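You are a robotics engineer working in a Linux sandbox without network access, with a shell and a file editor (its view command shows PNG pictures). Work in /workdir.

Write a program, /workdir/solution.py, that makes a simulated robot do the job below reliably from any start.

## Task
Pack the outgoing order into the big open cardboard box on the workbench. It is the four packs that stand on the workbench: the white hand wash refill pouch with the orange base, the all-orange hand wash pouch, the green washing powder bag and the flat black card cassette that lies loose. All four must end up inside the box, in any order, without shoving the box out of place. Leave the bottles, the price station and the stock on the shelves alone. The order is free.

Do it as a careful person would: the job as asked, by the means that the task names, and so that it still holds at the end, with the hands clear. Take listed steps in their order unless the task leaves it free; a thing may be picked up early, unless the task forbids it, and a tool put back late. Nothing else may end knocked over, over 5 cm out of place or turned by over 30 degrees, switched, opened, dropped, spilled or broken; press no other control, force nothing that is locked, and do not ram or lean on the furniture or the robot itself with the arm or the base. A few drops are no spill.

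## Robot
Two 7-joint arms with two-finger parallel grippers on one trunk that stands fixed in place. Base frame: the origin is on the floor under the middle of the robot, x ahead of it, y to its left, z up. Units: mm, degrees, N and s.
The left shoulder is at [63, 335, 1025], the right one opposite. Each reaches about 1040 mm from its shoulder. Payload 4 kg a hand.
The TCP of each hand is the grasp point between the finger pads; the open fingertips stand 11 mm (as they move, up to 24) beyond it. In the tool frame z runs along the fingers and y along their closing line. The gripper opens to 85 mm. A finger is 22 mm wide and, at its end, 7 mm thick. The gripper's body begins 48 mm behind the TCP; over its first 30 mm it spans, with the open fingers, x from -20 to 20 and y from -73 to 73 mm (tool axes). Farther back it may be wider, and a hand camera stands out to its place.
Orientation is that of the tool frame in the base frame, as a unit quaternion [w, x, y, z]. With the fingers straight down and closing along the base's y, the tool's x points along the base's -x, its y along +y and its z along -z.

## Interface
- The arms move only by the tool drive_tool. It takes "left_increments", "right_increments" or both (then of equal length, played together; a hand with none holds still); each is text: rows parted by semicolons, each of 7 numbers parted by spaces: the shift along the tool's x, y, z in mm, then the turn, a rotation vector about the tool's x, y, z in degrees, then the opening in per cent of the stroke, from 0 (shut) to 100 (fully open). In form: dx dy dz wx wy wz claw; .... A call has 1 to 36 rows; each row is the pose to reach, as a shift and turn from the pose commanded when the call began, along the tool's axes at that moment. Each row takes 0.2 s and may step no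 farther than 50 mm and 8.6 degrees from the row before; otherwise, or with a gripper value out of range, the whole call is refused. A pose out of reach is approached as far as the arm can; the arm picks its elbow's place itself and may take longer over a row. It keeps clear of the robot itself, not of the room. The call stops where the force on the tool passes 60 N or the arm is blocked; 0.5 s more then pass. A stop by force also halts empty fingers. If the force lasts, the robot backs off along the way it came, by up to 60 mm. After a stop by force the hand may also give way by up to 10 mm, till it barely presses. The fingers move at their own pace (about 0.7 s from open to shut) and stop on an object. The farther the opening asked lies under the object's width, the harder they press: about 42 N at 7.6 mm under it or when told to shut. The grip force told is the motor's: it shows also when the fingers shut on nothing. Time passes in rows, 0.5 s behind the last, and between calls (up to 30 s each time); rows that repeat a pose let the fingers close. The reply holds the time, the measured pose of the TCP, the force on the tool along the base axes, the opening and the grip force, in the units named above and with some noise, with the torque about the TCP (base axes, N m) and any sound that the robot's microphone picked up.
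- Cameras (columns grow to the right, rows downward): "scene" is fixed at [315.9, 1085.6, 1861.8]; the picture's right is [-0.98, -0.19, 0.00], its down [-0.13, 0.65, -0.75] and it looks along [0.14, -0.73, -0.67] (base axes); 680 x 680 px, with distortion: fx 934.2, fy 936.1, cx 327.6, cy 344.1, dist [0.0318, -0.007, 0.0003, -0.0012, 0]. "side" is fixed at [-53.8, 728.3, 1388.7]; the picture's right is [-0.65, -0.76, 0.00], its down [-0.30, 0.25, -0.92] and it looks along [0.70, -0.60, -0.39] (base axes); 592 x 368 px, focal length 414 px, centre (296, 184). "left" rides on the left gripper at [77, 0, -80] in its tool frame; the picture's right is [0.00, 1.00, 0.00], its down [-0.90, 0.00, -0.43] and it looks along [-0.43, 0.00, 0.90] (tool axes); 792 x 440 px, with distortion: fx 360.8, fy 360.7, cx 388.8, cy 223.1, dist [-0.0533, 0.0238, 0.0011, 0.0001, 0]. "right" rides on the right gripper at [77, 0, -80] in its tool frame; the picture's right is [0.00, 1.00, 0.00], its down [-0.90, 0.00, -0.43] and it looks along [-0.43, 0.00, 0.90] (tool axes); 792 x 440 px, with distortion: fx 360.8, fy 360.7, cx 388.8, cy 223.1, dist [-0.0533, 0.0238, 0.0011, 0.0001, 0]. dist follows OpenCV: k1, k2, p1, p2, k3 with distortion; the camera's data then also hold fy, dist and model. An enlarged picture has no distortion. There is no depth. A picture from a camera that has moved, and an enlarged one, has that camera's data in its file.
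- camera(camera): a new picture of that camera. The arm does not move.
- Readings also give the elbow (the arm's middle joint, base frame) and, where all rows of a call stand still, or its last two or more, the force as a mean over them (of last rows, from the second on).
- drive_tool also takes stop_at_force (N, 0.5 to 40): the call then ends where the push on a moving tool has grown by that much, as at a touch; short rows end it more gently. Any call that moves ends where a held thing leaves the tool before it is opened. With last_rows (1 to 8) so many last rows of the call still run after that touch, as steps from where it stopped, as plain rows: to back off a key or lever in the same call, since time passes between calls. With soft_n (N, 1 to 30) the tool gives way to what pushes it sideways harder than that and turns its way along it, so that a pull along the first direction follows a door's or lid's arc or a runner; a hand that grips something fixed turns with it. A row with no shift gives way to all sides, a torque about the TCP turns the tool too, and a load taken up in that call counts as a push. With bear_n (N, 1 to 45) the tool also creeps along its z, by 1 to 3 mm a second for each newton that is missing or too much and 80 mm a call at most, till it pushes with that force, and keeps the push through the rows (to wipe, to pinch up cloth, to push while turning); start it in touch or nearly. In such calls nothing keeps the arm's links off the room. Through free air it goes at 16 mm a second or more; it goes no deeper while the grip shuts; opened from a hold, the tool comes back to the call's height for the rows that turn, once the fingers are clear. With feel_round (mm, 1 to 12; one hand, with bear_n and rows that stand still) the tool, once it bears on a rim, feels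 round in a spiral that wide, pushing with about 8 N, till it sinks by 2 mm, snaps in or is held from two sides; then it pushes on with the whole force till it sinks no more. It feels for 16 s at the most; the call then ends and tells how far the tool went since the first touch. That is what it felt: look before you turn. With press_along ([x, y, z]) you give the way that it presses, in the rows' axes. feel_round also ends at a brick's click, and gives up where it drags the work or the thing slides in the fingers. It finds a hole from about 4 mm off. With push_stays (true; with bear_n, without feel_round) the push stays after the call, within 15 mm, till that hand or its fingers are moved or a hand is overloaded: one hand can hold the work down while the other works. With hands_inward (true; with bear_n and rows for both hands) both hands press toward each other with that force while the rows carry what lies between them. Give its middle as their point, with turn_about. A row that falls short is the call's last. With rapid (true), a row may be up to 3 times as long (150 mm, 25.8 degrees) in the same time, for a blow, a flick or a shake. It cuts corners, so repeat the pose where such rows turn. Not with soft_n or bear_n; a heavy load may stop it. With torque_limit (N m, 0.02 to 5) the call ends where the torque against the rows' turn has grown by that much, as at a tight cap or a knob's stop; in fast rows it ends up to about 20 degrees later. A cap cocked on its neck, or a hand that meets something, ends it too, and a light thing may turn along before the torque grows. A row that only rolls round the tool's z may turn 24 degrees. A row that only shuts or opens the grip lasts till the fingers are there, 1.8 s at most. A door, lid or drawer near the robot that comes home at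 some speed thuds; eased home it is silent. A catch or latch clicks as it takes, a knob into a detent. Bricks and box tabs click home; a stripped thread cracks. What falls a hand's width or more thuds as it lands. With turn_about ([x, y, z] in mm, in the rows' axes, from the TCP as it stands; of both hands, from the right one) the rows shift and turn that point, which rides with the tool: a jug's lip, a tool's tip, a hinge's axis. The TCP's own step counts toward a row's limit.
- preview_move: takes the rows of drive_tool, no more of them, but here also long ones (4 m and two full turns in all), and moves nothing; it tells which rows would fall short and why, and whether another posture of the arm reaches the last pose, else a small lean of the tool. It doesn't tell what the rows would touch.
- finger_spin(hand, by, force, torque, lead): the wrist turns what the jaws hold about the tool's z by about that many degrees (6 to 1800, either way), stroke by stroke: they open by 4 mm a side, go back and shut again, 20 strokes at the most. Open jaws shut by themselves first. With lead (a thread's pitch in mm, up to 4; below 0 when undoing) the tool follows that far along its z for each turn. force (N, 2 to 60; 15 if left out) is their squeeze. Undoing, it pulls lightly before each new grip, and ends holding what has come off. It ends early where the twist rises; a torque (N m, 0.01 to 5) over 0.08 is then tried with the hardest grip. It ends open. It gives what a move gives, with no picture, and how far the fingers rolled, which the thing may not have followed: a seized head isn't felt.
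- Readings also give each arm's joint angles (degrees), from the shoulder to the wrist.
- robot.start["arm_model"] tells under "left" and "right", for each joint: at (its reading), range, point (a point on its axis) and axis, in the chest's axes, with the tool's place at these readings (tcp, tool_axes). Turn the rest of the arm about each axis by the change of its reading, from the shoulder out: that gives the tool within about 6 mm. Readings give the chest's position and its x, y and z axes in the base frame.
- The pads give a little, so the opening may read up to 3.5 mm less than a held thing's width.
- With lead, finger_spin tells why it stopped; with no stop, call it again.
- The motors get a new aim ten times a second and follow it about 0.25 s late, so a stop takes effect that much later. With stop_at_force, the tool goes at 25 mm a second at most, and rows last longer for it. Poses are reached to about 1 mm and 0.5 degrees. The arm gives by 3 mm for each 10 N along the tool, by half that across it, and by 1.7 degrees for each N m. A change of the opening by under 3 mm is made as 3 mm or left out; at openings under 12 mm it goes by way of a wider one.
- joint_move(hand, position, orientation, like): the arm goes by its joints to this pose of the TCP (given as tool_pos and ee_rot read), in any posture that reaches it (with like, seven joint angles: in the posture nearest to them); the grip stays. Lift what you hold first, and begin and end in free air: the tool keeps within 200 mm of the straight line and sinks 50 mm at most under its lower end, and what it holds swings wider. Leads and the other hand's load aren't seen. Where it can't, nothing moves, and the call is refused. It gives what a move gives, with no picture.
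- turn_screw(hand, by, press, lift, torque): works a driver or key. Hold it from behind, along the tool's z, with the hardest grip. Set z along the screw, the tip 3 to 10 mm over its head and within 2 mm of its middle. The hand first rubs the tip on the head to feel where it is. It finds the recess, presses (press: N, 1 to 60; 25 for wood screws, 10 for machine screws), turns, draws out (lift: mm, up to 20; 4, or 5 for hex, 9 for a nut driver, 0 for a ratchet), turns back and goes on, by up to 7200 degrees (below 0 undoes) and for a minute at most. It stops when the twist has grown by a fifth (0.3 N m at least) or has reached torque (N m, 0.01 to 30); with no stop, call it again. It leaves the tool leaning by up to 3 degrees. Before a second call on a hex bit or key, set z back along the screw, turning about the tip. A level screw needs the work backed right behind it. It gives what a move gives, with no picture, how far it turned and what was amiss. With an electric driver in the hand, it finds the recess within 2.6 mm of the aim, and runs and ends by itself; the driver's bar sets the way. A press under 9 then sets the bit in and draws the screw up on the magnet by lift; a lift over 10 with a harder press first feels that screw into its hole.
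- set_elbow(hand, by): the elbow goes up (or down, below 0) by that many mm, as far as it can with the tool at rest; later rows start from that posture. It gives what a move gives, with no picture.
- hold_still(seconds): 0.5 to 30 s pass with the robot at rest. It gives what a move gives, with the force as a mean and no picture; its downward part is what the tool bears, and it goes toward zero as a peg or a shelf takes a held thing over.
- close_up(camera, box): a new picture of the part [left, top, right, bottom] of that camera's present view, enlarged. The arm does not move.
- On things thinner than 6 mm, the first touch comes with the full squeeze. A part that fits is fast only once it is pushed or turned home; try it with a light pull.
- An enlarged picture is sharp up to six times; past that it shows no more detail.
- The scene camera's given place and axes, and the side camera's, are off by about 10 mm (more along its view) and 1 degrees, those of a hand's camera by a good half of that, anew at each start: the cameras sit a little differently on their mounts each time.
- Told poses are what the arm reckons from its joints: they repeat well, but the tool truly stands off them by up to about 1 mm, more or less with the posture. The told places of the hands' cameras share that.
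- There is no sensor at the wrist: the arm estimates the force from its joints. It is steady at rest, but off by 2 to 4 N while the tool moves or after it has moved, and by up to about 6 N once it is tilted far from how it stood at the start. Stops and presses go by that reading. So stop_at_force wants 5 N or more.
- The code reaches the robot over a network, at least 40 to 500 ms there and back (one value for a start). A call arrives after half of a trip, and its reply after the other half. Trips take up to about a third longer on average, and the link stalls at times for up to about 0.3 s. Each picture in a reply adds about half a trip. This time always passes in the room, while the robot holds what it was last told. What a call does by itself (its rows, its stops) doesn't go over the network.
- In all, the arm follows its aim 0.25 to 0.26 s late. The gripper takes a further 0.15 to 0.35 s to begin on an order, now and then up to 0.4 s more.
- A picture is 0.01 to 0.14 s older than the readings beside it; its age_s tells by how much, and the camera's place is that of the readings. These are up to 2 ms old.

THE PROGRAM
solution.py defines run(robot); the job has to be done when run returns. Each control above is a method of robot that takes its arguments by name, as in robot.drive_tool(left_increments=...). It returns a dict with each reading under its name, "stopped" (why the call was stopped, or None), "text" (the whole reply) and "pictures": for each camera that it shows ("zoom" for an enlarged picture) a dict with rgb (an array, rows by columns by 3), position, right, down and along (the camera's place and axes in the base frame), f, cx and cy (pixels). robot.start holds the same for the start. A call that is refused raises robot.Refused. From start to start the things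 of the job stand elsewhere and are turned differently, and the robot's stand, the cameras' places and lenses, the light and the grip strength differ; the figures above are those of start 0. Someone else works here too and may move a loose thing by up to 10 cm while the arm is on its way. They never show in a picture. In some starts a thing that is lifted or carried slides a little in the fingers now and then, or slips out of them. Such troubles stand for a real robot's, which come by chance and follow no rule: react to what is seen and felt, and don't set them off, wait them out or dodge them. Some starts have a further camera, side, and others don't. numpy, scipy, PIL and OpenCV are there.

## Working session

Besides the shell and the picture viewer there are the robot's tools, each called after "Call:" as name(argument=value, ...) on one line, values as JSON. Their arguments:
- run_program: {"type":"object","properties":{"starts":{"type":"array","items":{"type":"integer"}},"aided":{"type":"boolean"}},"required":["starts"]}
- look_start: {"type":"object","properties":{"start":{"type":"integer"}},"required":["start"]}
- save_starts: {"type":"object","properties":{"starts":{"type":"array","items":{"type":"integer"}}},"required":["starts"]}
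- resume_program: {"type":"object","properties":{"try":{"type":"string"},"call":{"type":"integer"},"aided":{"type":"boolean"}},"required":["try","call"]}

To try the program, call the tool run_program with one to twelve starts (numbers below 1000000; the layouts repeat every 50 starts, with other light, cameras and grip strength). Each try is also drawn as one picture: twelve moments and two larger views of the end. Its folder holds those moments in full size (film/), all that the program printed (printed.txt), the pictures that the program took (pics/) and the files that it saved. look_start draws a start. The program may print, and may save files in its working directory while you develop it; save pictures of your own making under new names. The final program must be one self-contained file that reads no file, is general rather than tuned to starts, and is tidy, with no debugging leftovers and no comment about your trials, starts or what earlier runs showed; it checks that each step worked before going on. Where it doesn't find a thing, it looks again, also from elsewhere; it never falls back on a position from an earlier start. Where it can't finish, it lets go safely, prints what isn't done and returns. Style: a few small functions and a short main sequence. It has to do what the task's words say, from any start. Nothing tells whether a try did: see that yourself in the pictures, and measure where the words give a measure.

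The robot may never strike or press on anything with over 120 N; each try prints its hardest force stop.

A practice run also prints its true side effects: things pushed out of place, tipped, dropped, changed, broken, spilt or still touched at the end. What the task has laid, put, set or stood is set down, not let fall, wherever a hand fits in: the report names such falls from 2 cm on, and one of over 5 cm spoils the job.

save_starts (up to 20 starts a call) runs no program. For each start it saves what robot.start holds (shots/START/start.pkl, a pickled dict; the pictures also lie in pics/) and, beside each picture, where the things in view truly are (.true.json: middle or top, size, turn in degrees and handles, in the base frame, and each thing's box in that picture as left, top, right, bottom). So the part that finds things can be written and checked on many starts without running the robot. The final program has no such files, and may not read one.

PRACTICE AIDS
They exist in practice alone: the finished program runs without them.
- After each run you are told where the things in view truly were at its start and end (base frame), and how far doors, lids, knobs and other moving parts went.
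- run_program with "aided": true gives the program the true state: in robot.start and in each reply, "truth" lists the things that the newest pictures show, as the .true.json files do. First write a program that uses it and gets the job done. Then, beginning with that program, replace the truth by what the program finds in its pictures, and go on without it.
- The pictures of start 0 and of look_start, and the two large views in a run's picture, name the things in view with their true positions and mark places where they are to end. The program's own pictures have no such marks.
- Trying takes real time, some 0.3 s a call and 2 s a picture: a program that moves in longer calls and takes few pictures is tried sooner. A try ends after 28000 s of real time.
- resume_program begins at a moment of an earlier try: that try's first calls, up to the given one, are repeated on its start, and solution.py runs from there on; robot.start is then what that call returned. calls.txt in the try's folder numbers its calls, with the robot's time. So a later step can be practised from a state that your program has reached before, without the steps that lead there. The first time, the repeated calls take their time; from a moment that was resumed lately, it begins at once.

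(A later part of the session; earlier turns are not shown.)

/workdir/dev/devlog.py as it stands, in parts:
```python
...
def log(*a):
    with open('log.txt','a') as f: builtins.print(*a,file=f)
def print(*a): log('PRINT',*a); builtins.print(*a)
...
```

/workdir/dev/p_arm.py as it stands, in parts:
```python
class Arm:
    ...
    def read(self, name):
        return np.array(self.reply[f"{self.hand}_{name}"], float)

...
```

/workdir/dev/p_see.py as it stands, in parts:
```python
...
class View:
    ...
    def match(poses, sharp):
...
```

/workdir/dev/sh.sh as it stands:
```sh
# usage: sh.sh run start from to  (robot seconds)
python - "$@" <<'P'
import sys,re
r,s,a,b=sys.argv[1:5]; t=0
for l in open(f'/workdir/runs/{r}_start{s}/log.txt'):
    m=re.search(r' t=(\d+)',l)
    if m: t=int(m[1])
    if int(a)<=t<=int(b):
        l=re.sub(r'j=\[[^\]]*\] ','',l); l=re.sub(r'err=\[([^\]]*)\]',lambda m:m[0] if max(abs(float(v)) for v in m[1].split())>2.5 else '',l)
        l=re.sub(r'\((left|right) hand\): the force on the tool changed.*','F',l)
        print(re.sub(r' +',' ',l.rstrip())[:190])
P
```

```bash
cd /workdir/dev; python sm.py 045
```

```text
045_start5 T P3.9/9s c3.6 c3.7 c2.8 ✓ P3.7/3s g2.5 ✓ P3.6/2s w1.8 ✓ o3.0 ✓ sw22 c:3.0/1,2.9/1,3.3/2,3.3/2 g:1.2/3,1.1/1,0.8/4 w:1.7/2,1.7/2 o:1.5/83
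045_start8 T S:orange0.55[4.0, -2.0, -4.0] T S:orange0.77[2.0, -1.0, -3.0] P6.3/22s c3.8 c3.4 c2.6 ✓ P5.8/13s g2.2 ✓ P5.6/8s w1.9 ✓ P5.1/3s o2.7 STOP@let_got=404 STOP@let_got=407 STOP@let_got=413 STOP@let_got=416 STOP@let_got=425 STOP@let_got=429 STOP@let_got=438 STOP@let_got=441 STOP@let_got=447 STOP@let_got=451 STOP@let_got=460 STOP@let_got=463 ✓ sw19 c:3.4/1,3.4/2,3.1/2,3.1/2 g:0.8/56,1.3/52,1.6/30 w:1.3/5,1.2/3 o:0.9/3
045_start15 T P7.8/28s c3.9 c4.1 c3.1 STOP@carryt=93(slip) CARRY cassette✗ T S:orange0.72[-3.0, 1.0, -2.0] P7.7/25s c3.9 c4.0 c3.2 STOP@carryt=190(slip) CARRY cassette✗ T S:orange0.67[-1.0, 2.0, -2.0] P7.2/22s c3.8 c4.3 c3.4 STOP@carryt=291(slip) CARRY cassette✗ T S:orange0.44[-0.0, 1.0, -2.0] P6.2/11s c4.0 c4.1 c3.3 ✓ T S:orange0.67[-1.0, 0.0, -2.0] P7.0/17s g2.6 STOP@carryt=513(slip) CARRY green✗ P7.0/11s w1.7 STOP@let_got=581 STOP@let_got=589 STOP@let_got=592 STOP@let_got=600 STOP@let_got=603 STOP@let_got=611 STOP@let_got=614 STOP@let_got=619 STOP@let_got=622 STOP@let_got=630 STOP@let_got=634 ✓ P7.4/5s o2.1 ✓ PRINT Not done: the green pack is not in the box. sw28 c:3.4/0,2.4/2,2.4/2 w:0.6/5,0.8/3 o:1.3/4
045_start18 T S:orange0.74[1.0, 1.0, -2.0] S:white0.48[1.0, 1.0, -2.0] T S:green0.79[0.0, -0.0, -0.0] S:orange0.51[2.0, -0.0, -2.0] S:white0.42[1.0, 1.0, -1.0] P2.4/1s c3.6 c3.6 c2.8 ✓ T S:orange0.49[2.0, 0.0, -2.0] S:white0.46[213.0, 210.0, -87.0] P2.5/0s g1.5 STOP@let_got=335 ✓ T S:orange0.47[1.0, 0.0, -1.0] S:white0.54[-3.0, -0.0, -2.0] T S:orange0.57[2.0, 0.0, -2.0] S:white0.51[-3.0, -0.0, -3.0] P5.2/3s o2.1 ✓ PRINT Not done: the white pack is not in the box. sw26 c:3.1/3,3.1/2,2.6/4 g:0.7/20,0.6/7 o:1.2/88
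045_start24 T P14.6/28s c3.5 c3.6 c2.8 ✓ P11.1/18s g2.6 ✓ P7.7/13s w1.4 ✓ P8.7/6s o2.7 ✓ sw21 c:2.7/1,2.6/1,3.6/1,3.4/1 g:0.8/12,1.5/3,1.6/3 w:0.7/6,0.9/105 o:1.4/4
045_start30 T S:orange0.58[-6.0, -2.0, -3.0] S:white0.77[1.0, 3.0, -2.0] P5.0/14s c3.4 c3.7 c2.7 TAKE cassette✗ P4.9/12s c3.4 c3.6 c2.9 ✓ P4.9/8s g2.9 ✓ P4.9/6s w1.0!v20[-128.0, -69.0, 82.0] TAKE white✗ P4.9/5s w1.7 TAKE white✗ P4.9/5s w1.0!v22[-130.0, -80.0, 82.0] TAKE white✗ P4.9/5s w1.8!v23[2.0, -8.0, 4.0] TAKE white✗ P4.9/5s w1.0!v24[-128.0, -68.0, 82.0] w1.4 STOP@let_got=372 ✓ P5.3/4s o2.8 ✓ sw14 c:2.7/3,2.5/3,2.6/1,2.8/1 g:0.8/4,1.9/3,1.7/3 w:0.9/1,0.9/2 o:1.5/5
045_start35 T P5.9/20s c3.9 c4.5 c3.3 ✓ P7.5/18s g2.0 STOP@let_got=201 STOP@let_got=212 ✓ P7.6/12s w1.1 ✓ P4.3/2s o2.8 LOWER orange✗ CARRY orange✗ T S:orange0.60[-1.0, 6.0, nan] P4.4/3s o1.9 LOWER orange✗ CARRY orange✗ T S:orange0.46[0.0, -2.0, nan] T S:orange0.77[0.0, -3.0, nan] P3.8/2s o2.3 LOWER orange✗ CARRY orange✗ T S:orange0.56[2.0, -2.0, nan] P4.2/2s o2.3 LOWER orange✗ STOP@let_got=825 STOP@let_got=834 STOP@let_got=846 CARRY orange✗ PRINT Not done: the orange pack is not in the box. sw21 c:3.7/1,3.4/1,3.5/3 g:0.8/78,0.7/46 w:0.9/9
045_start38 T P34.7/46s w1.9 ✓ P24.1/29s o2.5 ✓ P23.3/14s g2.4 ✓ P9.7/5s c3.5 c3.2 c1.9 TAKE cassette✗ P9.1/6s c3.5 c3.1 c2.1 ✓ sw40 w:1.1/10,0.9/6,1.3/80,1.3/79 o:1.2/5,1.7/3,1.6/3 g:1.1/4,1.0/5 c:2.8/3
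```

```bash
cd /workdir/dev; sh sh.sh 045 15 70 100; echo ......; sh sh.sh 045 15 170 195; echo ......; sh sh.sh 045 15 490 660
```

```text
 take t=77 l [499.4 500.5 868.7 -98.6 19.4 -0. ] F=[-0.4 0.4 -0.9] w=85.1 sw=3
 take t=78 l [499.6 500.2 869.1 -98.5 19.2 -0.1] F=[-0.1 -1. -0.3] w=85.1 sw=3
 loc v10 cassette n=1 [495.2 474.5 81.4] s=4.14 was [495.6 475.8 81.5] err [-1.5 -0.4 -0.6] z775
 take t=81 l [498.3 498.6 810.4 -98.6 19.5 -0.1] F=[-0.9 -1.6 0.7] w=85.1 sw=3
 loc v11 cassette n=1 [495. 474.6 81.3] s=3.13 was [495.2 474.5 81.4] err [-1.3 -0.3 -0.7] z775
 take t=82 l [499.4 499.7 808.1 -98.6 19.5 -0.1] F=[-1.1 -1.3 2. ] w=85.1 sw=3
 take t=84 l [498.5 499.3 783.5 -99.1 19.5 0. ] F=[-0.5 -1.1 2.9] w=85.1 sw=3
 take t=86 l [498.5 499.2 783.6 -99.1 19.4 0.4] F=[-0.2 -0.8 3.1] w=73.9 sw=3
TAKE cassette -> True
 carry t=90 l [ 458.7 484.7 1056.8 -98.6 21.2 -2.8] F=[-0.3 -0.5 -0.8] w=73.9 sw=2
 carry t=93 l [ 677.9 310. 1057.7 -63.5 30.8 -0.3] err=[-217.2 172.4 -4. ][-35.1 -10.1 -2.6] F=[ 1.2 -2.6 -0.6] w=53.5 sw=1 STOP row 13 (left hand): the held thing left the tool; the comma
CARRY cassette -> False
 work t=94 l [ 678.2 310.1 1057.9 -63.4 30.8 -0.2] F=[ 1. -1.9 0.5] w=85.1 sw=1
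 rise t=95 l [ 678.3 310.2 1085.2 -63.5 30.9 -0.3] F=[ 1.5 -1.6 0.3] w=85.1 sw=1
 work t=96 l [ 678.4 310. 1084.5 -63.5 30.8 -0.3] F=[ 1.6 -1.5 0.5] w=85.1 sw=1
 travel t=99 l [ 475.4 250.2 1280.1 -59.9 23.4 31.1] sw=-0
......
 take t=179 l [643. 351.1 869.3 -76.6 27.1 0. ] F=[ 0. -1.3 -0.3] w=85.1 sw=3
 take t=180 l [643.9 351.3 869.1 -77.3 27.2 0.1] F=[ 0.7 -1.8 -0.2] w=85.1 sw=3
 loc v21 cassette n=1 [652.5 309.8 101.9] s=3.98 was [653. 310.3 102.9] err [-1.3 -0.2 -0.1] z775
 take t=184 l [643.6 351. 809.4 -78.3 27.3 -0.5] F=[ 1.9 -1.4 1.4] w=85.1 sw=4
 loc v22 cassette n=1 [652.3 309.8 102. ] s=3.25 was [652.5 309.8 101.9] err [-1.3 -0. 0. ] z775
 take t=185 l [643.4 351.2 808.6 -77.7 27.1 0.1] F=[ 1.9 -1.1 0.5] w=85.1 sw=4
 take t=187 l [643.4 350.5 783.4 -77.7 27.1 0.1] F=[ 1. -1.7 0.8] w=85.1 sw=4
 take t=189 l [643.2 350.6 783.7 -78.2 26.7 -0. ] F=[ 0.9 -0.9 0.5] w=73.9 sw=4
TAKE cassette -> True
 carry t=190 l [603.2 350. 847.4 -77.6 27.1 0.7] err=[ 0. 0.3 -208.1][ 0.4 -0.6 -2.6] F=[ 0. -0.6 0.6] w=59.7 sw=4 STOP row 5 (left hand): the held thing left the tool; the comman
CARRY cassette -> False
 work t=192 l [603.1 349.7 847.2 -77.6 27.2 0.7] F=[ 0. -1.1 0.7] w=85.1 sw=4
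 rise t=194 l [ 602.4 348.9 1085.6 -77.5 27.1 0.8] F=[-0.7 -1.3 -1.1] w=85.1 sw=3
 work t=195 l [ 602.6 349. 1085.2 -77.6 27.2 0.7] F=[-0.7 -1. -0.6] w=85.1 sw=3
......
 travel t=490 r [ 499.8 -450. 1319.6 -9.9 38. 0. ] sw=-0
 travel t=493 l [ 741.5 417.7 1091.2 0.1 29.6 -17.2] sw=1
 loc v55 green n=1 [815.7 364.6 23.3] s=2.64 was [813.4 364.4 24.1] err [2.2 0.8 0.3] z870
 travel t=496 l [ 806.1 367.9 1211.4 23.3 33.5 -6.9] sw=0
 take t=504 l [ 814.9 367.2 1027.3 23.5 26.1 -3.3] F=[ 1.2 -0.2 0.1] w=60.4 sw=1
 take t=509 l [815.4 366.2 941.4 23.2 25.5 -3.5] F=[ 0.7 -1. 0.1] w=60.4 sw=1
 take t=511 l [815.4 366.1 941. 23.3 25.5 -3.4] F=[-0.7 -1.1 -3.8] w=7.3 sw=1
TAKE green -> True
 carry t=513 l [ 805.4 367.6 1053.4 22.9 28.6 -5. ] err=[ -0.4 -0.1 -158.5][-0.4 -5.2 1.7] F=[ 1.2 -0.6 -0.6] w=0.0 sw=1 STOP row 6 (left hand): the held thing left the tool; the comman
CARRY green -> False
 work t=515 l [ 805.6 367.7 1051.8 22.9 28.6 -5. ] F=[ 0.8 -0.4 -0.4] w=60.1 sw=1
 rise t=516 l [ 805.2 367.7 1084.6 22.9 28.4 -5. ] F=[ 1.2 -0.4 -2.4] w=60.1 sw=1
 work t=517 l [ 805.2 367.7 1085. 22.9 28.4 -5. ] F=[ 1.1 -0.5 -2.1] w=85.1 sw=1
PLAN 7.0 11s ['white', 'orange'] [-26. 29. 15. 4. 2. 6. -43. 54. -30. 5. 59. 26. 7. 5.]
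 travel t=531 l [ 499.8 450.4 1320.2 10.3 38. -0. ] sw=1
 travel t=534 r [ 622.2 -346.8 1084.5 -0.2 44.3 1. ] sw=-1
 loc v56 white n=1 [ 730.6 -344. 91.2] s=1.69 was [ 730.8 -344.3 92.7] err [ 4.9 -2.7 -2.8] z872
 travel t=541 r [ 716.5 -344.6 1219.4 -88.7 28.9 21.7] sw=1
 take t=549 r [ 721.9 -344. 1033.6 -88.8 29.1 15.2] F=[ 0.2 -1.9 1.2] w=60.4 sw=0
 take t=553 r [ 721.6 -344.3 948.9 -89. 28.6 14.9] F=[-2.1 -0.4 -0.1] w=60.4 sw=0
 take t=557 r [ 721.2 -344.3 949.1 -89.1 28.6 14.8] F=[-2.7 -1.3 -1.3] w=5.6 sw=0
TAKE white -> True
 carry t=560 r [ 715.9 -344.1 1219. -88.5 28.9 21.4] F=[-0.9 -1.2 -9.2] w=5.6 sw=1
 carry t=564 r [ 832. 6.5 1219.2 -5.2 38.8 32.1] F=[-0.9 -1.8 -5.8] w=5.9 sw=-28
 lower t=576 r [839.5 10.9 972.8 -4.9 34. 29.9] F=[-0.4 -0.5 -4.4] w=5.6 sw=-21
LOWER white -> True
 let_go t=577 r [839.7 11.3 971.1 -5. 33.9 29.7] F=[-0.7 0.2 -4.8] w=43.9 sw=-22
 let_go t=578 r [838.7 11.1 969. -5.1 33.7 29.6] F=[-1.7 -0.6 -1.2] w=43.9 sw=-21
 let_go t=581 r [839.6 10.3 969.6 -5. 34. 29.8] err=[ 0.1 -0.6 -38.2] F=[-1.2 -1. -3.4] w=43.9 sw=-21 STOP row 4 F
 let_go t=584 r [838.4 11.4 966.8 -5.1 33.1 30. ] err=[-1.1 0.5 10. ] F=[-2.1 -3.2 8.3] w=43.9 sw=-22
 let_go t=585 r [838.5 11.1 967.8 -5. 33.9 29.9] err=[-1. 0.2 -5. ] F=[-2.3 -2.2 4.6] w=43.9 sw=-21
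 let_go t=586 r [838.6 11.1 967.7 -5. 33.9 29.9] F=[-3.9 -2.4 4.9] w=43.9 sw=-21
 let_go t=589 r [838.9 10.8 969.1 -4.9 34.5 29.7] err=[ -0.6 -0.1 -38.7] F=[-1.5 -0.5 -0.9] w=43.9 sw=-20 STOP row 4 F
 let_go t=592 r [840.3 10.9 967. -5.3 33.7 29.8] err=[ 0.8 0. 12.2] F=[-3.9 -2.3 10.8] w=43.9 sw=-21 STOP short
 let_go t=593 r [839.7 11.5 967.6 -4.8 34.1 29.8] err=[ 0.2 0.6 -5.2] F=[-1.1 0.4 5.7] w=43.9 sw=-21
 let_go t=594 r [839.7 11. 967.7 -4.9 34.3 29.7] F=[-1.5 -0.7 5.9] w=1.7 sw=-21
 let_go t=596 r [838.8 11.1 967.1 -5. 33.8 29.2] F=[-2.1 -0.4 1.2] w=44.6 sw=-21
 let_go t=597 r [839.3 11.4 967.5 -4.8 34.6 30.4] F=[-3.7 0.2 6.9] w=44.6 sw=-21
 let_go t=600 r [840.1 10. 969.9 -4.6 34.9 30.1] err=[ 0.6 -0.9 -37.9] F=[-2.4 -1.8 -1.2] w=44.6 sw=-21 STOP row 5 F
 let_go t=603 r [839.2 10.8 965.5 -5.1 33.4 29.6] err=[-0.3 -0.1 12.7] F=[-5.8 -2.6 11.7] w=44.9 sw=-21 STOP short
 let_go t=604 r [839.3 10.9 966.7 -4.9 33.8 30.1] err=[-0.2 0. -6.1] F=[-4.7 -1.3 6.6] w=44.6 sw=-21
 let_go t=607 r [839. 11.5 967.8 -4.8 34.8 29.6] err=[-0.5 0.6 -5. ] F=[-2. 0.4 0. ] w=44.6 sw=-20
 let_go t=608 r [839.3 10.6 966.3 -5. 33.9 29.9] F=[-3.8 0. 1.1] w=44.6 sw=-21
 let_go t=611 r [841.3 9.6 970.5 -4.9 33.8 29.8] err=[ 1.8 -1.3 -37.3] F=[-0.5 -0.5 -3.4] w=43.9 sw=-21 STOP row 4 F
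 let_go t=614 r [839.4 10.5 964.4 -4.9 33.6 29.8] err=[-0.1 -0.4 13.6] F=[-1.6 -1.7 11.4] w=44.9 sw=-21 STOP short
 let_go t=615 r [838.7 10.4 965.1 -5.1 34. 30.1] err=[-0.8 -0.5 -7.7] F=[-0.6 -1.3 4.8] w=44.9 sw=-20
 let_go t=616 r [838.6 10.6 965.4 -5. 34.1 30. ] F=[-2.9 -2.8 3.2] w=44.9 sw=-20
 let_go t=619 r [839.9 11.5 970.5 -5. 34.1 29.9] err=[ 0.4 0.6 -37.3] F=[-1.4 0.1 -4.5] w=43.9 sw=-20 STOP row 5 F
 let_go t=622 r [838.9 11.6 964.9 -5.2 33.4 29.4] err=[-0.6 0.7 16.1] F=[-3.2 0.2 1.5] w=44.9 sw=-20 STOP row 6 F
 let_go t=624 r [840. 10.3 969.5 -4.4 34.8 30. ] err=[ 0.5 -0.6 -3.3] F=[-1.2 1.4 -3.8] w=44.6 sw=-20
 let_go t=625 r [840.5 10.5 971. -4.3 34.9 29.8] F=[-2.3 -0.3 0.5] w=1.7 sw=-20
 let_go t=626 r [840.9 10.1 970. -4.4 34.7 30.3] F=[ 0.3 0.4 -4. ] w=44.6 sw=-20
 let_go t=627 r [839.3 11.5 968.5 -4.8 34.2 29.8] F=[-1.2 0.2 -2.4] w=44.6 sw=-20
 let_go t=630 r [840.1 10.7 977.2 -5.1 34.3 29.8] err=[ 0.6 -0.2 -30.6] F=[-0.5 -0.3 -5.4] w=43.9 sw=-19 STOP row 5 F
 let_go t=634 r [839. 12. 965.6 -4.9 33.6 29.7] err=[-0.5 1.1 18.8] F=[-1.2 -0.5 2.2] w=44.9 sw=-20 STOP row 7 F
 let_go t=636 r [838.9 9. 970.5 -4.8 34.3 30. ] F=[-0.5 -0.4 1. ] w=44.9 sw=-20
 let_go t=638 r [840.1 9.7 972.1 -4.8 34.3 30. ] F=[ 0.4 0.4 -1.2] w=44.9 sw=-17
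 let_go t=640 r [839.2 12.8 966.8 -5.2 33.7 29.8] F=[-0.5 -0.1 0.9] w=44.9 sw=-17
 let_go t=643 r [ 839.4 10.2 1007.8 -5. 34.1 30. ] F=[ 0. 0.7 -0.6] w=44.9 sw=-17
LET_GO white -> True
 carry t=646 r [ 830.2 7.9 1218.1 -5. 38. 32.3] F=[-2.1 0.2 0.8] w=44.9 sw=-21
CARRY white -> True
 work t=648 r [ 829.4 7.4 1219.3 -4.9 38.5 32.4] F=[-1.9 0.7 0.3] w=60.1 sw=-19
 work t=649 r [ 830.6 7.7 1219.3 -4.9 38.5 32.4] F=[-2.1 0.2 0.2] w=84.8 sw=-20
 travel t=652 r [ 794.5 -11.8 1209.9 27.3 43.8 5.2] sw=-4
 travel t=655 r [ 781.8 63.8 1192.2 25.9 44.8 -7.3] sw=-2
 loc v58 box n=2 [898.3 72.7 93.2] s=1.14 was [890.9 72.7 92.4] err [ 1.4 -4.4 0.2] z880
 loc v58 white IN n=2 [837.6 17.2 12.6] s=0.63 was [838.8 27.7 -5.2] err [ 4.1 -2.8 nan] z877
 loc v58 cassette IN n=2 [942.3 59.6 145.1] s=2.43 was [938.4 56.9 145.9] err [ 0.7 -1.5 0.1] z781
PLAN 7.4 5s ['orange'] [ 20. 36. -5. -1. -6. 3. -123. 52. -8. 8. -50. 30. 8. 5.]
```

View /workdir/runs/045_start15/film.png

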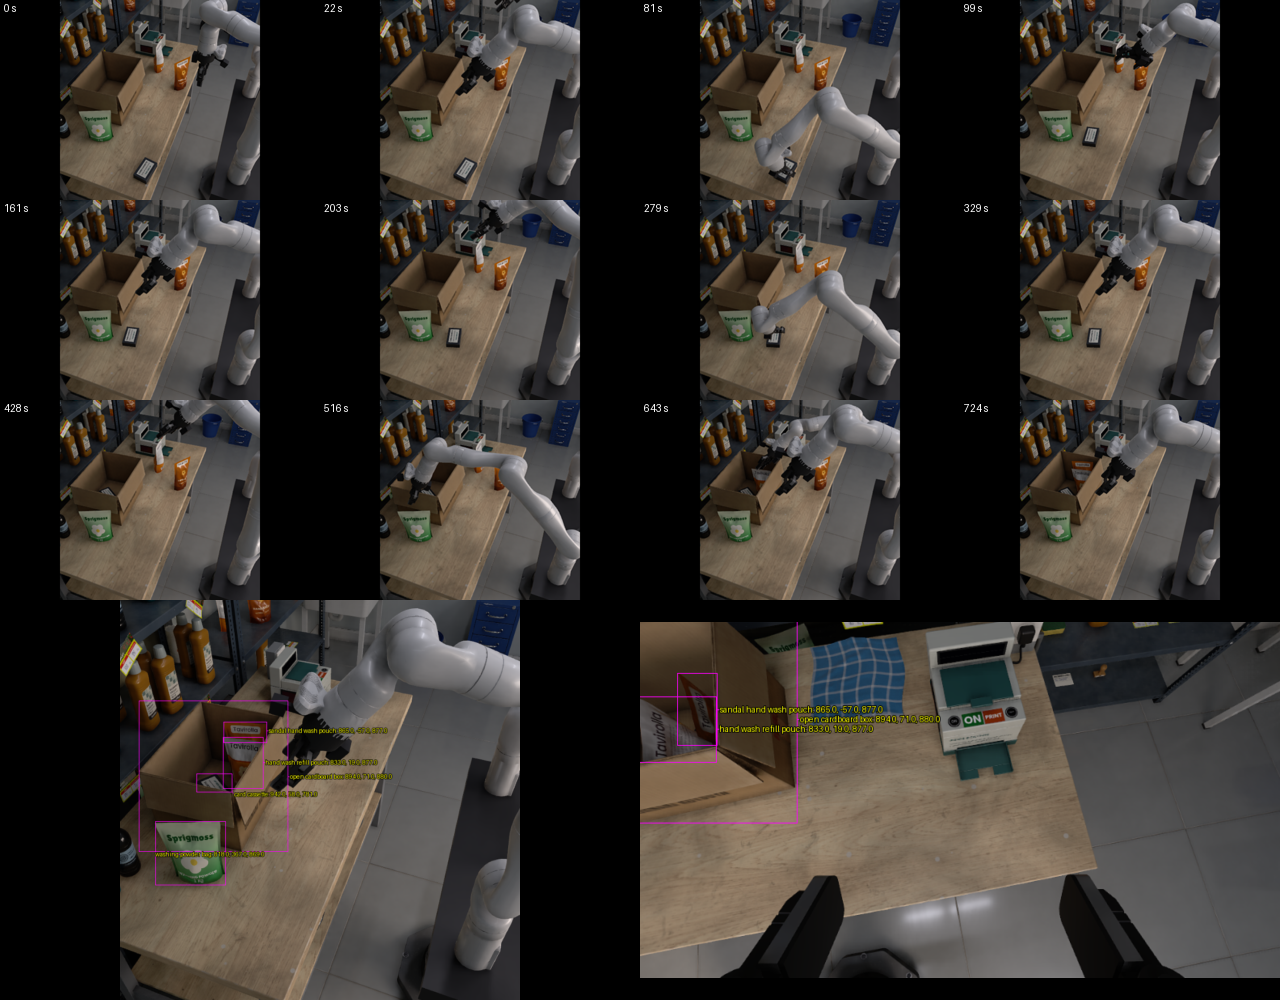

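```bash
cd /workdir/dev; sh sh.sh 045 35 165 250; echo ......; sh sh.sh 045 8 385 480; echo ....;  sh sh.sh 045 18 300 365
```

```text
 take t=169 l [866.2 507.3 940.6 -15.5 23.2 17.6] F=[ 0.3 -0.9 -1.6] w=60.5 sw=2
 take t=172 l [865.8 507.9 939.9 -15.6 23. 17.3] F=[ 1.4 -0.6 -2. ] w=8.2 sw=2
TAKE green -> True
 carry t=177 l [ 800.4 491.5 1211.9 -16.2 29.6 21.5] F=[ 0.4 0. -13. ] w=6.8 sw=3
 carry t=182 l [ 805.1 84.8 1208.7 -59.9 29. 28.5] F=[ 1.2 -0.2 -11.8] w=6.1 sw=9
 lower t=193 l [813. 81.1 979.2 -60.7 30.7 30.4] err=[-0. -0.1 42.3] F=[-0.6 0.1 -6.6] w=4.8 sw=7 STOP row 32 F
LOWER green -> True
 let_go t=196 l [813.7 81.5 979.3 -60.4 31.1 30.8] F=[-2.5 -0.9 -4.4] w=45.2 sw=7
 let_go t=197 l [813.2 80.9 975.2 -60.5 30.8 30.2] F=[-3.4 -1. -1. ] w=45.6 sw=7
 let_go t=201 l [814.9 82.9 994.2 -60.5 30.8 30.4] err=[ 1.2 0.8 -20.2] F=[-1.2 1.1 -3.8] w=45.2 sw=7 STOP row 7 F
 let_go t=204 l [813.3 81.7 964.6 -60.6 30.6 30.3] F=[ 0. -1.3 1.1] w=45.2 sw=7
 let_go t=207 l [814.3 81.8 976.1 -60.5 30.8 30.7] err=[ 0.6 -0.3 -3.3] F=[-0.8 0.4 -2.2] w=45.2 sw=7
 let_go t=208 l [813.3 82.8 973.4 -60.5 30.8 30.7] F=[-0.5 -0.5 -1.8] w=45.2 sw=7
 let_go t=212 l [ 814.7 82.9 1003.7 -60.5 30.9 30.8] err=[ 1. 0.8 -10.7] F=[ 1. 0.3 -8.5] w=45.2 sw=7 STOP row 9 F
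 let_go t=216 l [812.8 80.1 968.8 -60.1 30.8 29.9] err=[-0.9 -2. 7.4] F=[-2.2 -1.7 4.2] w=45.9 sw=7
 let_go t=218 l [813.3 83.7 974.3 -60.6 30.7 30.6] err=[-0.4 1.6 -5.1] F=[-1.2 -1. 0.4] w=45.6 sw=7
 let_go t=219 l [812.5 83.4 973.7 -60.7 30.2 30.5] F=[-2.5 -1.4 0.6] w=1.7 sw=7
 let_go t=221 l [814.2 83.3 973.2 -60.7 30.3 30.5] F=[ 0.7 -1.4 -1.7] w=44.9 sw=7
 let_go t=222 l [813.6 82.4 973.1 -60.3 31.1 30.6] F=[ 1.2 -0.6 -1.7] w=44.9 sw=7
 let_go t=226 l [ 813.2 82.6 1014.5 -60.4 30.7 30.1] F=[ 1.1 -0.7 -2.9] w=45.2 sw=8
LET_GO green -> True
 carry t=230 l [ 803.5 83.9 1210.1 -60.9 28.7 28.7] F=[ 1. 0.1 -2.6] w=44.9 sw=11
CARRY green -> True
 work t=231 l [ 803.7 83.7 1210.6 -60.9 28.7 28.7] F=[-0.5 0.9 -2.2] w=59.8 sw=11
 work t=232 l [ 803.4 83.7 1210.8 -60.9 28.7 28.7] F=[-0.4 0.9 -2.3] w=84.7 sw=11
 travel t=235 l [ 774.4 166.2 1225.7 -16.1 35.4 -6.5] sw=5
 travel t=237 l [ 763.2 78.6 1214.5 -16.7 36.3 8. ] sw=2
 loc v16 box n=2 [857.4 103.1 179.8] s=1.21 was [857.3 99.4 0.7] err [-0.4 -4.1 -0.2] z880
 loc v16 green IN n=2 [832.2 70.7 38.3] s=0.82 was [828. 89.7 -60.5] err [ 74.5 -22.2 nan] z847
 loc v16 cassette IN n=2 [934.7 122.9 169.2] s=3.37 was [932. 119.5 168. ] err [-0.9 1. 0.2] z781
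PLAN 7.6 12s ['white', 'orange'] [-22. 38. -0. -7. 1. 2. 122. -50. 12. 6. -32. 29. 4. 7.]
......
 carry t=386 r [ 802.4 34.6 1212.1 -22.8 24.9 39.3] F=[ 0.6 -0.3 -5.1] w=3.2 sw=-19
 lower t=398 r [817.5 45.3 964.9 -22.7 22.7 36.6] F=[ 1.2 -0.9 -6.2] w=2.9 sw=-14
LOWER orange -> True
 let_go t=399 r [817.6 45.5 965.5 -22.7 22.7 36.6] F=[-0.4 0.2 -1.3] w=44.5 sw=-14
 let_go t=400 r [816.7 45.2 963.1 -23.1 22.2 36.3] err=[-0.8 -0.1 4.2] F=[-0.4 -0.1 4.4] w=44.9 sw=-14
 let_go t=404 r [817.3 45.2 970.4 -23. 22.4 36.2] err=[ -0.2 -0.1 -29.5] F=[ 0.3 -0.1 -3.7] w=43.9 sw=-14 STOP row 6 F
 let_go t=407 r [818. 45.4 963.4 -22.6 22.4 36.7] err=[ 0.5 0.1 14.5] F=[-0.3 -1.8 10.7] w=44.9 sw=-14 STOP short
 let_go t=408 r [818. 44.5 963.6 -22.7 22.7 36.5] F=[-0.2 -2.2 10.3] w=44.9 sw=-14
 let_go t=409 r [817.7 45.1 963. -22.8 22.4 36.8] err=[ 0.2 -0.2 4.1] F=[ 0.7 -3.1 12.6] w=44.9 sw=-14
 let_go t=413 r [816. 46.5 969. -22.3 23.4 36.3] err=[ -1.5 1.2 -30.9] F=[ 0.7 -0.5 -1.9] w=44.5 sw=-13 STOP row 8 F
 let_go t=416 r [816.6 46.3 963.3 -23.2 21.9 37. ] err=[-0.9 1. 16.4] F=[-0.6 -1.5 2.7] w=44.9 sw=-14 STOP row 6 F
 let_go t=418 r [816.8 44.7 964.2 -22.7 23. 36.4] F=[-0.8 -1.8 1.9] w=44.9 sw=-13
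 let_go t=419 r [816.8 44.4 964. -22.6 22.9 36.1] F=[-1.8 -0.3 0.6] w=1.6 sw=-13
 let_go t=421 r [816.8 44.9 964.2 -22.4 23.3 36.2] F=[-1.4 -1.3 3.5] w=44.9 sw=-13
 let_go t=422 r [816.9 45.4 963.2 -22.8 22.4 36.6] err=[-0.6 0.1 4.3] F=[-2.3 -2.2 6.8] w=44.9 sw=-13
 let_go t=425 r [818.6 44.9 969.6 -22.6 23. 36.6] err=[ 1.1 -0.4 -30.3] F=[ 0.4 -1.2 -2.6] w=44.5 sw=-13 STOP row 6 F
 let_go t=429 r [818. 45.5 964. -23. 22.2 36.8] err=[ 0.5 0.2 19.1] F=[-0.4 -1.6 3.2] w=44.9 sw=-13 STOP row 6 F
 let_go t=430 r [817.2 45.2 964.1 -22.8 22.8 36.5] F=[-0.5 -1.9 2.8] w=44.9 sw=-13
 let_go t=433 r [817.5 45.3 964.2 -22.6 22.8 36.7] F=[ 0.4 -0.8 4.5] w=44.9 sw=-13
 let_go t=434 r [817.4 44.6 963. -23.1 22.4 36.4] err=[-0.1 -0.7 4.1] F=[-0.7 -1.6 7.7] w=44.9 sw=-13
 let_go t=438 r [818. 45.8 971.3 -22.6 23.2 36.4] err=[ 0.5 0.5 -28.6] F=[ 0.7 0.1 -3. ] w=43.9 sw=-12 STOP row 7 F
 let_go t=441 r [817.6 46.1 963.9 -22.8 22.6 36.8] err=[ 0.1 0.8 21. ] F=[-1.1 -0.7 3.2] w=44.9 sw=-13 STOP row 7 F
 let_go t=443 r [817.7 44.9 963.6 -23. 22.8 36.2] F=[-0.8 0.3 3.3] w=44.9 sw=-12
 let_go t=444 r [817.2 45.3 963.2 -22.8 22.5 36.4] err=[-0.3 0. 4.3] F=[1.1 1.2 6. ] w=44.9 sw=-13
 let_go t=447 r [817.3 44.7 971.6 -22.2 23.1 36.8] err=[ -0.2 -0.6 -28.3] F=[-0.2 -0.4 -3.8] w=43.9 sw=-13 STOP row 6 F
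 let_go t=451 r [817.8 45.4 963.9 -22.4 22.3 36.9] err=[ 0.3 0.1 23. ] F=[ 0.4 -1.7 2.1] w=44.9 sw=-13 STOP row 8 F
 let_go t=452 r [816.9 45. 964.1 -22.6 22.9 36.3] F=[-0.7 -2.5 3.5] w=44.9 sw=-12
 let_go t=453 r [815.8 45.5 963.7 -23.2 23. 36.4] F=[-2.2 -1.7 2.5] w=1.6 sw=-11
 let_go t=456 r [816.3 45.4 964.4 -23. 23. 36.3] F=[ 0.7 -1.7 3.4] w=44.9 sw=-11
 let_go t=457 r [816.5 46.9 964.2 -22.7 22.8 36.9] err=[-1. 1.6 5.3] F=[-1.8 0.2 5.6] w=44.9 sw=-12
 let_go t=460 r [817.6 45.1 971.3 -22.7 22.9 36.6] err=[ 0.1 -0.2 -28.6] F=[ 0.7 -0.9 -3.9] w=44.5 sw=-12 STOP row 6 F
 let_go t=463 r [818.4 45.8 964.5 -22.9 22.7 36.6] err=[ 0.9 0.5 25.6] F=[ 0.1 -1.2 3.6] w=44.9 sw=-12 STOP row 7 F
 let_go t=465 r [817.1 45.1 964. -22.7 22.7 36.5] F=[-0.3 -0.7 3.6] w=44.9 sw=-12
 let_go t=468 r [817.1 45. 965. -22.3 23.2 37.1] F=[ 0.1 -1.4 3.1] w=44.9 sw=-11
 let_go t=469 r [816.6 45.2 962.8 -22.6 22.3 36.5] err=[-0.9 -0.1 3.9] F=[-1.1 -2.3 6.8] w=44.9 sw=-12
 let_go t=473 r [818.8 45.9 995.5 -22.8 23. 36.6] err=[ 1.3 0.6 -4.4] F=[ 0.9 -0.9 2.5] w=44.9 sw=-11
LET_GO orange -> True
 carry t=477 r [ 801.1 35.8 1213.6 -22.7 25.2 39.9] F=[ 1. -1.9 1.5] w=44.9 sw=-13
CARRY orange -> True
 work t=478 r [ 800.9 35.6 1214.2 -22.7 25.2 39.9] F=[ 0.6 -1.2 3.4] w=60.1 sw=-12
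 work t=479 r [ 800.9 35.6 1214.3 -22.7 25.2 39.9] F=[ 0.6 -1.2 3.4] w=84.8 sw=-12
....
 carry t=303 l [ 744.9 65.4 1209.7 7. 28.4 -14.6] F=[ 1.8 -1.7 -10.4] w=5.6 sw=-2
 lower t=314 l [ 740.4 59.9 1024.4 6.7 21.5 -10.8] err=[-15.5 0.4 88.8] F=[-2.4 0. -7.8] w=6.9 sw=-3 STOP row 27 F
 lower t=317 l [ 736.7 53.5 1011. 7. 19.9 -10.2] err=[-19.2 -6. 75.4] F=[ 1.5 -1.5 -9.4] w=4.1 sw=-3 STOP row 3 F
 lower t=321 l [756.3 59.9 977.9 7.4 20.3 -10.1] err=[ 0.4 0.4 42.3] F=[ 2. -1.7 -6. ] w=4.8 sw=-3 STOP row 8 F
 lower t=325 l [755.3 62. 976.4 7.3 19. -10.6] err=[-0.6 2.5 40.8] F=[-2.6 0.4 -1.7] w=6.9 sw=-2 STOP row 3 F
LOWER green -> True
 let_go t=328 l [756.6 59.9 981.3 7.5 20.1 -10.8] err=[1.2 0.2 3.4] F=[2.4 0.7 4.3] w=45.2 sw=-3
 let_go t=330 l [756. 59.2 973.7 7.2 20.8 -10.4] F=[ 2.8 -1.2 8.8] w=45.2 sw=-3
 let_go t=335 l [754.2 60.4 993.9 7.3 19.4 -9.3] err=[ -1.2 0.7 -19. ] F=[ 1.6 -1.2 -2.8] w=54.7 sw=-3 STOP row 8 F
 let_go t=339 l [756.5 58.4 969.4 7.2 20. -11. ] err=[ 1.1 -1.3 7.5] F=[ 1.3 -0.9 7.6] w=45.6 sw=-3
 let_go t=341 l [754. 60.1 974.4 7.6 19.9 -10.7] err=[-1.4 0.4 -3.5] F=[ 1.8 -2.9 3.1] w=45.2 sw=-3
 let_go t=342 l [755.5 59.4 972.6 7.6 19.9 -10.7] F=[ 1.5 -2.5 3.9] w=45.2 sw=-3
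 let_go t=348 l [ 755.9 61. 1006.9 7.6 19.4 -10. ] err=[ 0.5 1.3 -6. ] F=[ 2.9 -1.3 0.7] w=44.8 sw=-3
LET_GO green -> True
 carry t=352 l [ 745.3 65.2 1208.5 7. 28.4 -14.2] F=[ 1.9 -2. 0.1] w=44.8 sw=-1
CARRY green -> True
 work t=353 l [ 745.3 65.2 1208.6 7. 28.4 -14.2] F=[ 2. -2.1 -0.1] w=60.1 sw=-2
 work t=355 l [ 745.3 65.2 1208.6 7. 28.4 -14.2] F=[ 1.8 -2. 0.1] w=84.8 sw=-2
 travel t=358 l [ 771.1 118.2 1225.3 -20.3 36.7 -6.7] sw=4
 travel t=361 l [ 759.4 33.1 1210.7 -19.6 37.4 7.9] sw=2
 loc v32 box n=2 [851.3 34.7 148.1] s=1.23 was [855.4 46.3 145. ] err [-4. 0.2 0.1] z880
 loc v32 green IN n=2 [688.9 35.2 9. ] s=0.72 was [756.6 53.9 7.2] err [-17. -10.2 nan] z873
 loc v32 cassette IN n=2 [900.7 61. 175.2] s=3.07 was [904.7 70. 172.1] err [-1.7 -1.1 1.2] z781
```

View /workdir/runs/045_start35/film.png

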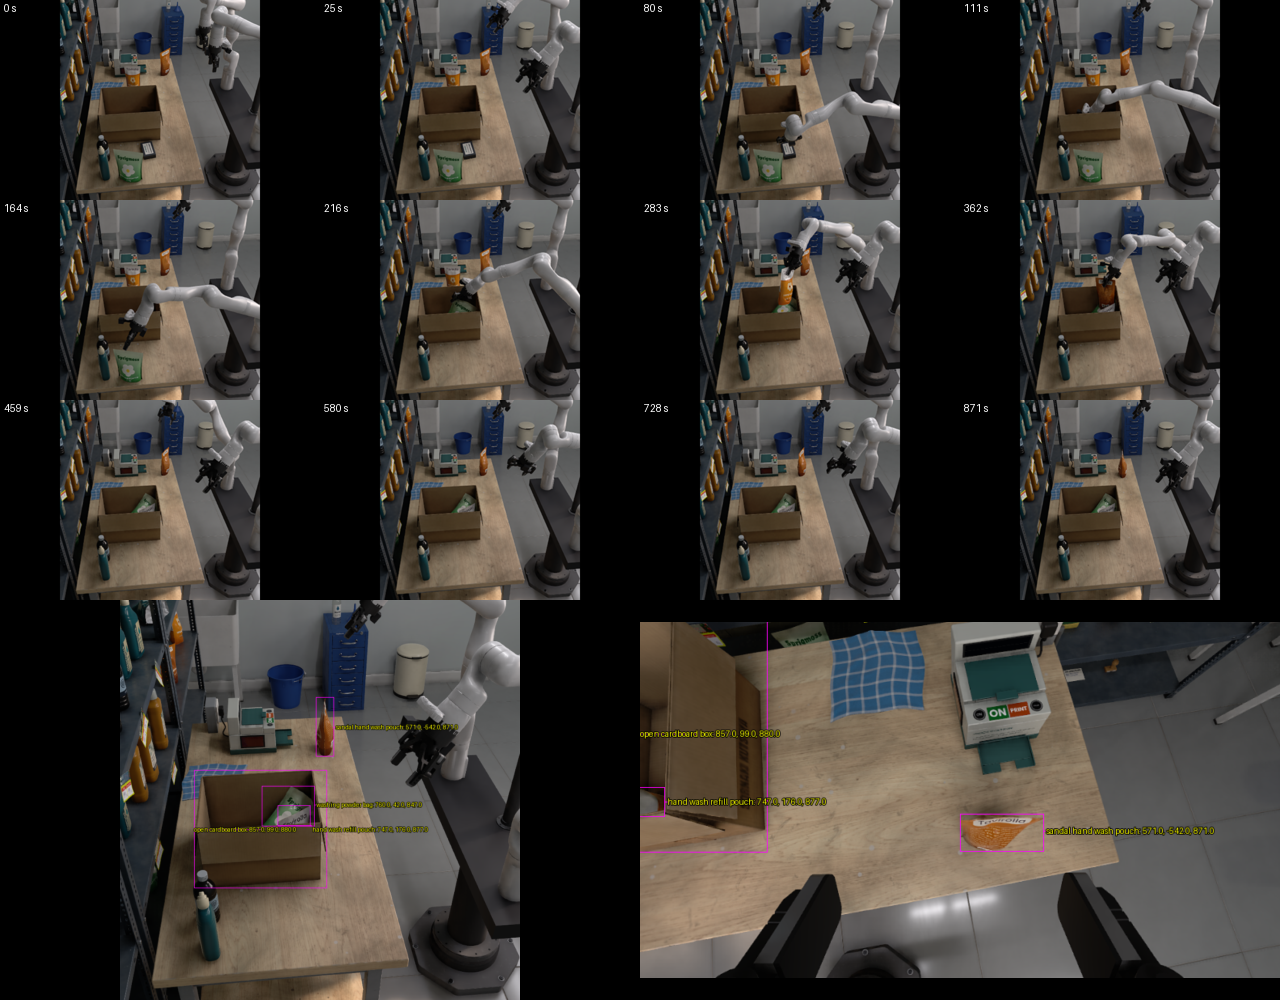

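```bash
cd /workdir/dev; sh sh.sh 045 18 280 305; cat > hold.py <<'E'
import sys,re,glob
import numpy as np
np.set_printoptions(precision=0,suppress=True,linewidth=200)
def nums(s): return np.array(re.findall(r'-?\d+\.?\d*|nan',s),float)
H={'green':220,'white':225,'orange':225}
for run in sys.argv[1:]:
  for d in sorted(glob.glob(f'/workdir/runs/{run}*'),key=lambda d:(d.split('_')[0],int(d.split('start')[1]))):
    L=open(d+'/log.txt').read().split('\n'); P=lambda l:nums(re.search(r'[lr] (\[[^\]]*\])',l)[1]); W=lambda l:float(re.search(r' w=(\S+)',l)[1])
    for i,l in enumerate(L):
        m=re.match(r'TAKE (green|white|orange) -> True',l)
        if not m: continue
        g=P(L[i-1]); j=i+1
        while j<len(L) and not L[j].startswith(('LOWER','CARRY')): j+=1
        if j>=len(L) or L[j].startswith('CARRY'): print(d[-11:],m[1],'lost'); continue
        cs=[x for x in L[i:j] if x.lstrip().startswith('carry')]; lo=[x for x in L[i:j] if x.lstrip().startswith('lower')]
        e=P(lo[-1]); k=j
        while k<len(L) and not L[k].startswith('CARRY'): k+=1
        stops=sum('STOP' in x for x in L[j:k])
        print(d[-11:],f'{m[1]:6s} depth {760+H[m[1]]-g[2]:.0f} tilt {g[4]:.0f}/{P(cs[0])[4]:.0f}/{P(cs[-1])[4]:.0f}/{e[4]:.0f} lean {g[5]:.0f}/{P(cs[0])[5]:.0f}/{P(cs[-1])[5]:.0f}/{e[5]:.0f} w {W(L[i-1])} {[W(x) for x in cs+lo]} sink {e[2]-g[2]-6:.0f} stops {stops}')
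E
python hold.py 045; grep -h -m1 "gripper_force" /workdir/runs/045_start35/calls.txt | head -3; head -c 600 /workdir/runs/045_start35/calls.txt
```

```text
 take t=287 l [ 804.7 365.5 1023.5 -5.7 21.1 -3.5] F=[ 1.7 -4. 2.5] w=60.3 sw=2
 take t=292 l [804.7 364.7 938.3 -5.7 20.9 -4. ] F=[ 2.8 -2.6 4.2] w=60.3 sw=1
 take t=295 l [804.6 364.6 938.2 -5.5 20.8 -3.9] F=[ 2. -1.7 0.3] w=8.0 sw=1
TAKE green -> True
 carry t=299 l [ 774.4 363.2 1208.7 -5.7 28.2 -2.5] F=[ 1.8 -0.7 -9.5] w=7.6 sw=6
 carry t=303 l [ 744.9 65.4 1209.7 7. 28.4 -14.6] F=[ 1.8 -1.7 -10.4] w=5.6 sw=-2
/045_start5 green  depth 45 tilt 17/18/22/21 lean -4/-9/-25/-25 w 6.8 [6.0, 4.8, 1.6, 1.6] sink 19 stops 0
/045_start5 white  depth 41 tilt 20/23/23/19 lean -9/-20/-36/-31 w 1.9 [1.9, 1.9, 1.6] sink 14 stops 0
/045_start5 orange depth 39 tilt 25/22/34/24 lean -2/-4/11/6 w 4.0 [3.6, 4.0, 1.6] sink 14 stops 0
/045_start8 green  depth 40 tilt 22/23/30/31 lean 1/5/-25/-25 w 6.0 [4.8, 2.3, 1.6] sink 28 stops 0
/045_start8 white  depth 36 tilt 29/32/39/31 lean -0/-2/-6/-4 w 2.9 [2.9, 2.3, 2.3] sink 7 stops 0
/045_start8 orange depth 41 tilt 22/21/25/23 lean -2/-4/39/37 w 2.3 [4.4, 3.2, 2.9] sink 15 stops 12
045_start15 green lost
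045_start15 white  depth 36 tilt 29/29/39/34 lean 15/21/32/30 w 5.6 [5.6, 5.9, 5.6] sink 18 stops 11
045_start15 orange depth 31 tilt 36/38/50/44 lean 4/2/-6/-8 w 2.3 [1.7, 2.0, 1.7] sink 22 stops 0
045_start18 green  depth 42 tilt 21/28/28/19 lean -4/-2/-15/-11 w 8.0 [7.6, 5.6, 6.9, 4.1, 4.8, 6.9] sink 32 stops 1
045_start18 orange depth 34 tilt 32/36/45/37 lean 1/-7/1/-1 w 2.4 [1.5, 1.5, 1.5] sink 16 stops 0
045_start24 green  depth 29 tilt 38/42/46/46 lean -2/4/-3/-3 w 1.6 [1.6, 1.6, 1.6] sink 33 stops 0
045_start24 white  depth 34 tilt 32/41/45/33 lean 2/10/11/8 w 2.0 [1.6, 2.0, 1.6] sink 18 stops 0
045_start24 orange depth 31 tilt 36/28/45/46 lean 0/-1/-7/-7 w 1.6 [1.6, 1.6, 1.6] sink 29 stops 0
045_start30 green  depth 40 tilt 24/26/35/30 lean 2/10/2/1 w 5.6 [4.3, 4.3, 1.6] sink 11 stops 0
045_start30 white  depth 40 tilt 24/32/32/17 lean -4/-6/12/-1 w 1.6 [1.6, 1.6, 1.6] sink 5 stops 1
045_start30 orange depth 42 tilt 19/20/22/21 lean 1/2/44/44 w 3.1 [2.8, 3.7, 4.3] sink 11 stops 0
045_start35 green  depth 40 tilt 23/30/29/31 lean 17/22/28/30 w 8.2 [6.8, 6.1, 4.8] sink 33 stops 2
045_start35 white  depth 29 tilt 38/39/50/43 lean -0/-0/5/6 w 1.7 [1.7, 1.7, 1.7] sink 20 stops 0
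045_start35 orange depth 39 tilt 25/27/30/23 lean 5/-2/29/18 w 2.7 [1.7, 1.7, 1.7] sink 112 stops 1
045_start35 orange depth 36 tilt 29/30/37/30 lean -4/-4/25/15 w 2.4 [2.4, 1.7, 1.7, 1.7] sink 124 stops 2
045_start35 orange depth 38 tilt 28/27/34/27 lean -3/-8/26/16 w 2.4 [1.4, 1.4, 1.4] sink 124 stops 2
045_start35 orange depth 36 tilt 28/28/34/27 lean -5/-10/24/15 w 2.4 [1.7, 1.7, 1.7] sink 119 stops 4
045_start38 white  depth 33 tilt 34/37/46/39 lean 1/-2/-2/-1 w 8.4 [2.4, 2.0, 2.4] sink 19 stops 0
045_start38 orange depth 23 tilt 45/49/56/47 lean 12/9/-10/-9 w 2.4 [1.5, 1.5, 1.5, 1.5] sink 20 stops 0
045_start38 green  depth 24 tilt 43/43/52/52 lean -10/-11/18/18 w 2.9 [1.5, 1.5, 1.5] sink 36 stops 0
1 3.5 s joint_move
2 3.6 s camera
3 9.2 s joint_move
4 9.3 s camera
5 11.9 s joint_move
6 12.0 s camera
7 14.1 s joint_move
8 14.2 s camera
9 16.0 s joint_move
10 19.4 s joint_move
11 19.6 s camera
12 25.1 s joint_move
13 25.3 s camera
14 27.8 s joint_move
15 28.0 s camera
16 30.1 s joint_move
17 30.3 s camera
18 62.0 s joint_move
19 64.5 s joint_move
20 64.8 s camera
21 70.5 s joint_move
22 79.7 s drive_tool
23 80.9 s drive_tool
24 82.2 s drive_tool
25 82.4 s camera
26 85.8 s drive_tool
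27 86.0 s camera
28 87.5 s drive_tool
29 89.6 s drive_tool
30 91.4 s drive_tool
31 94.6 s drive_tool
32 98.
```

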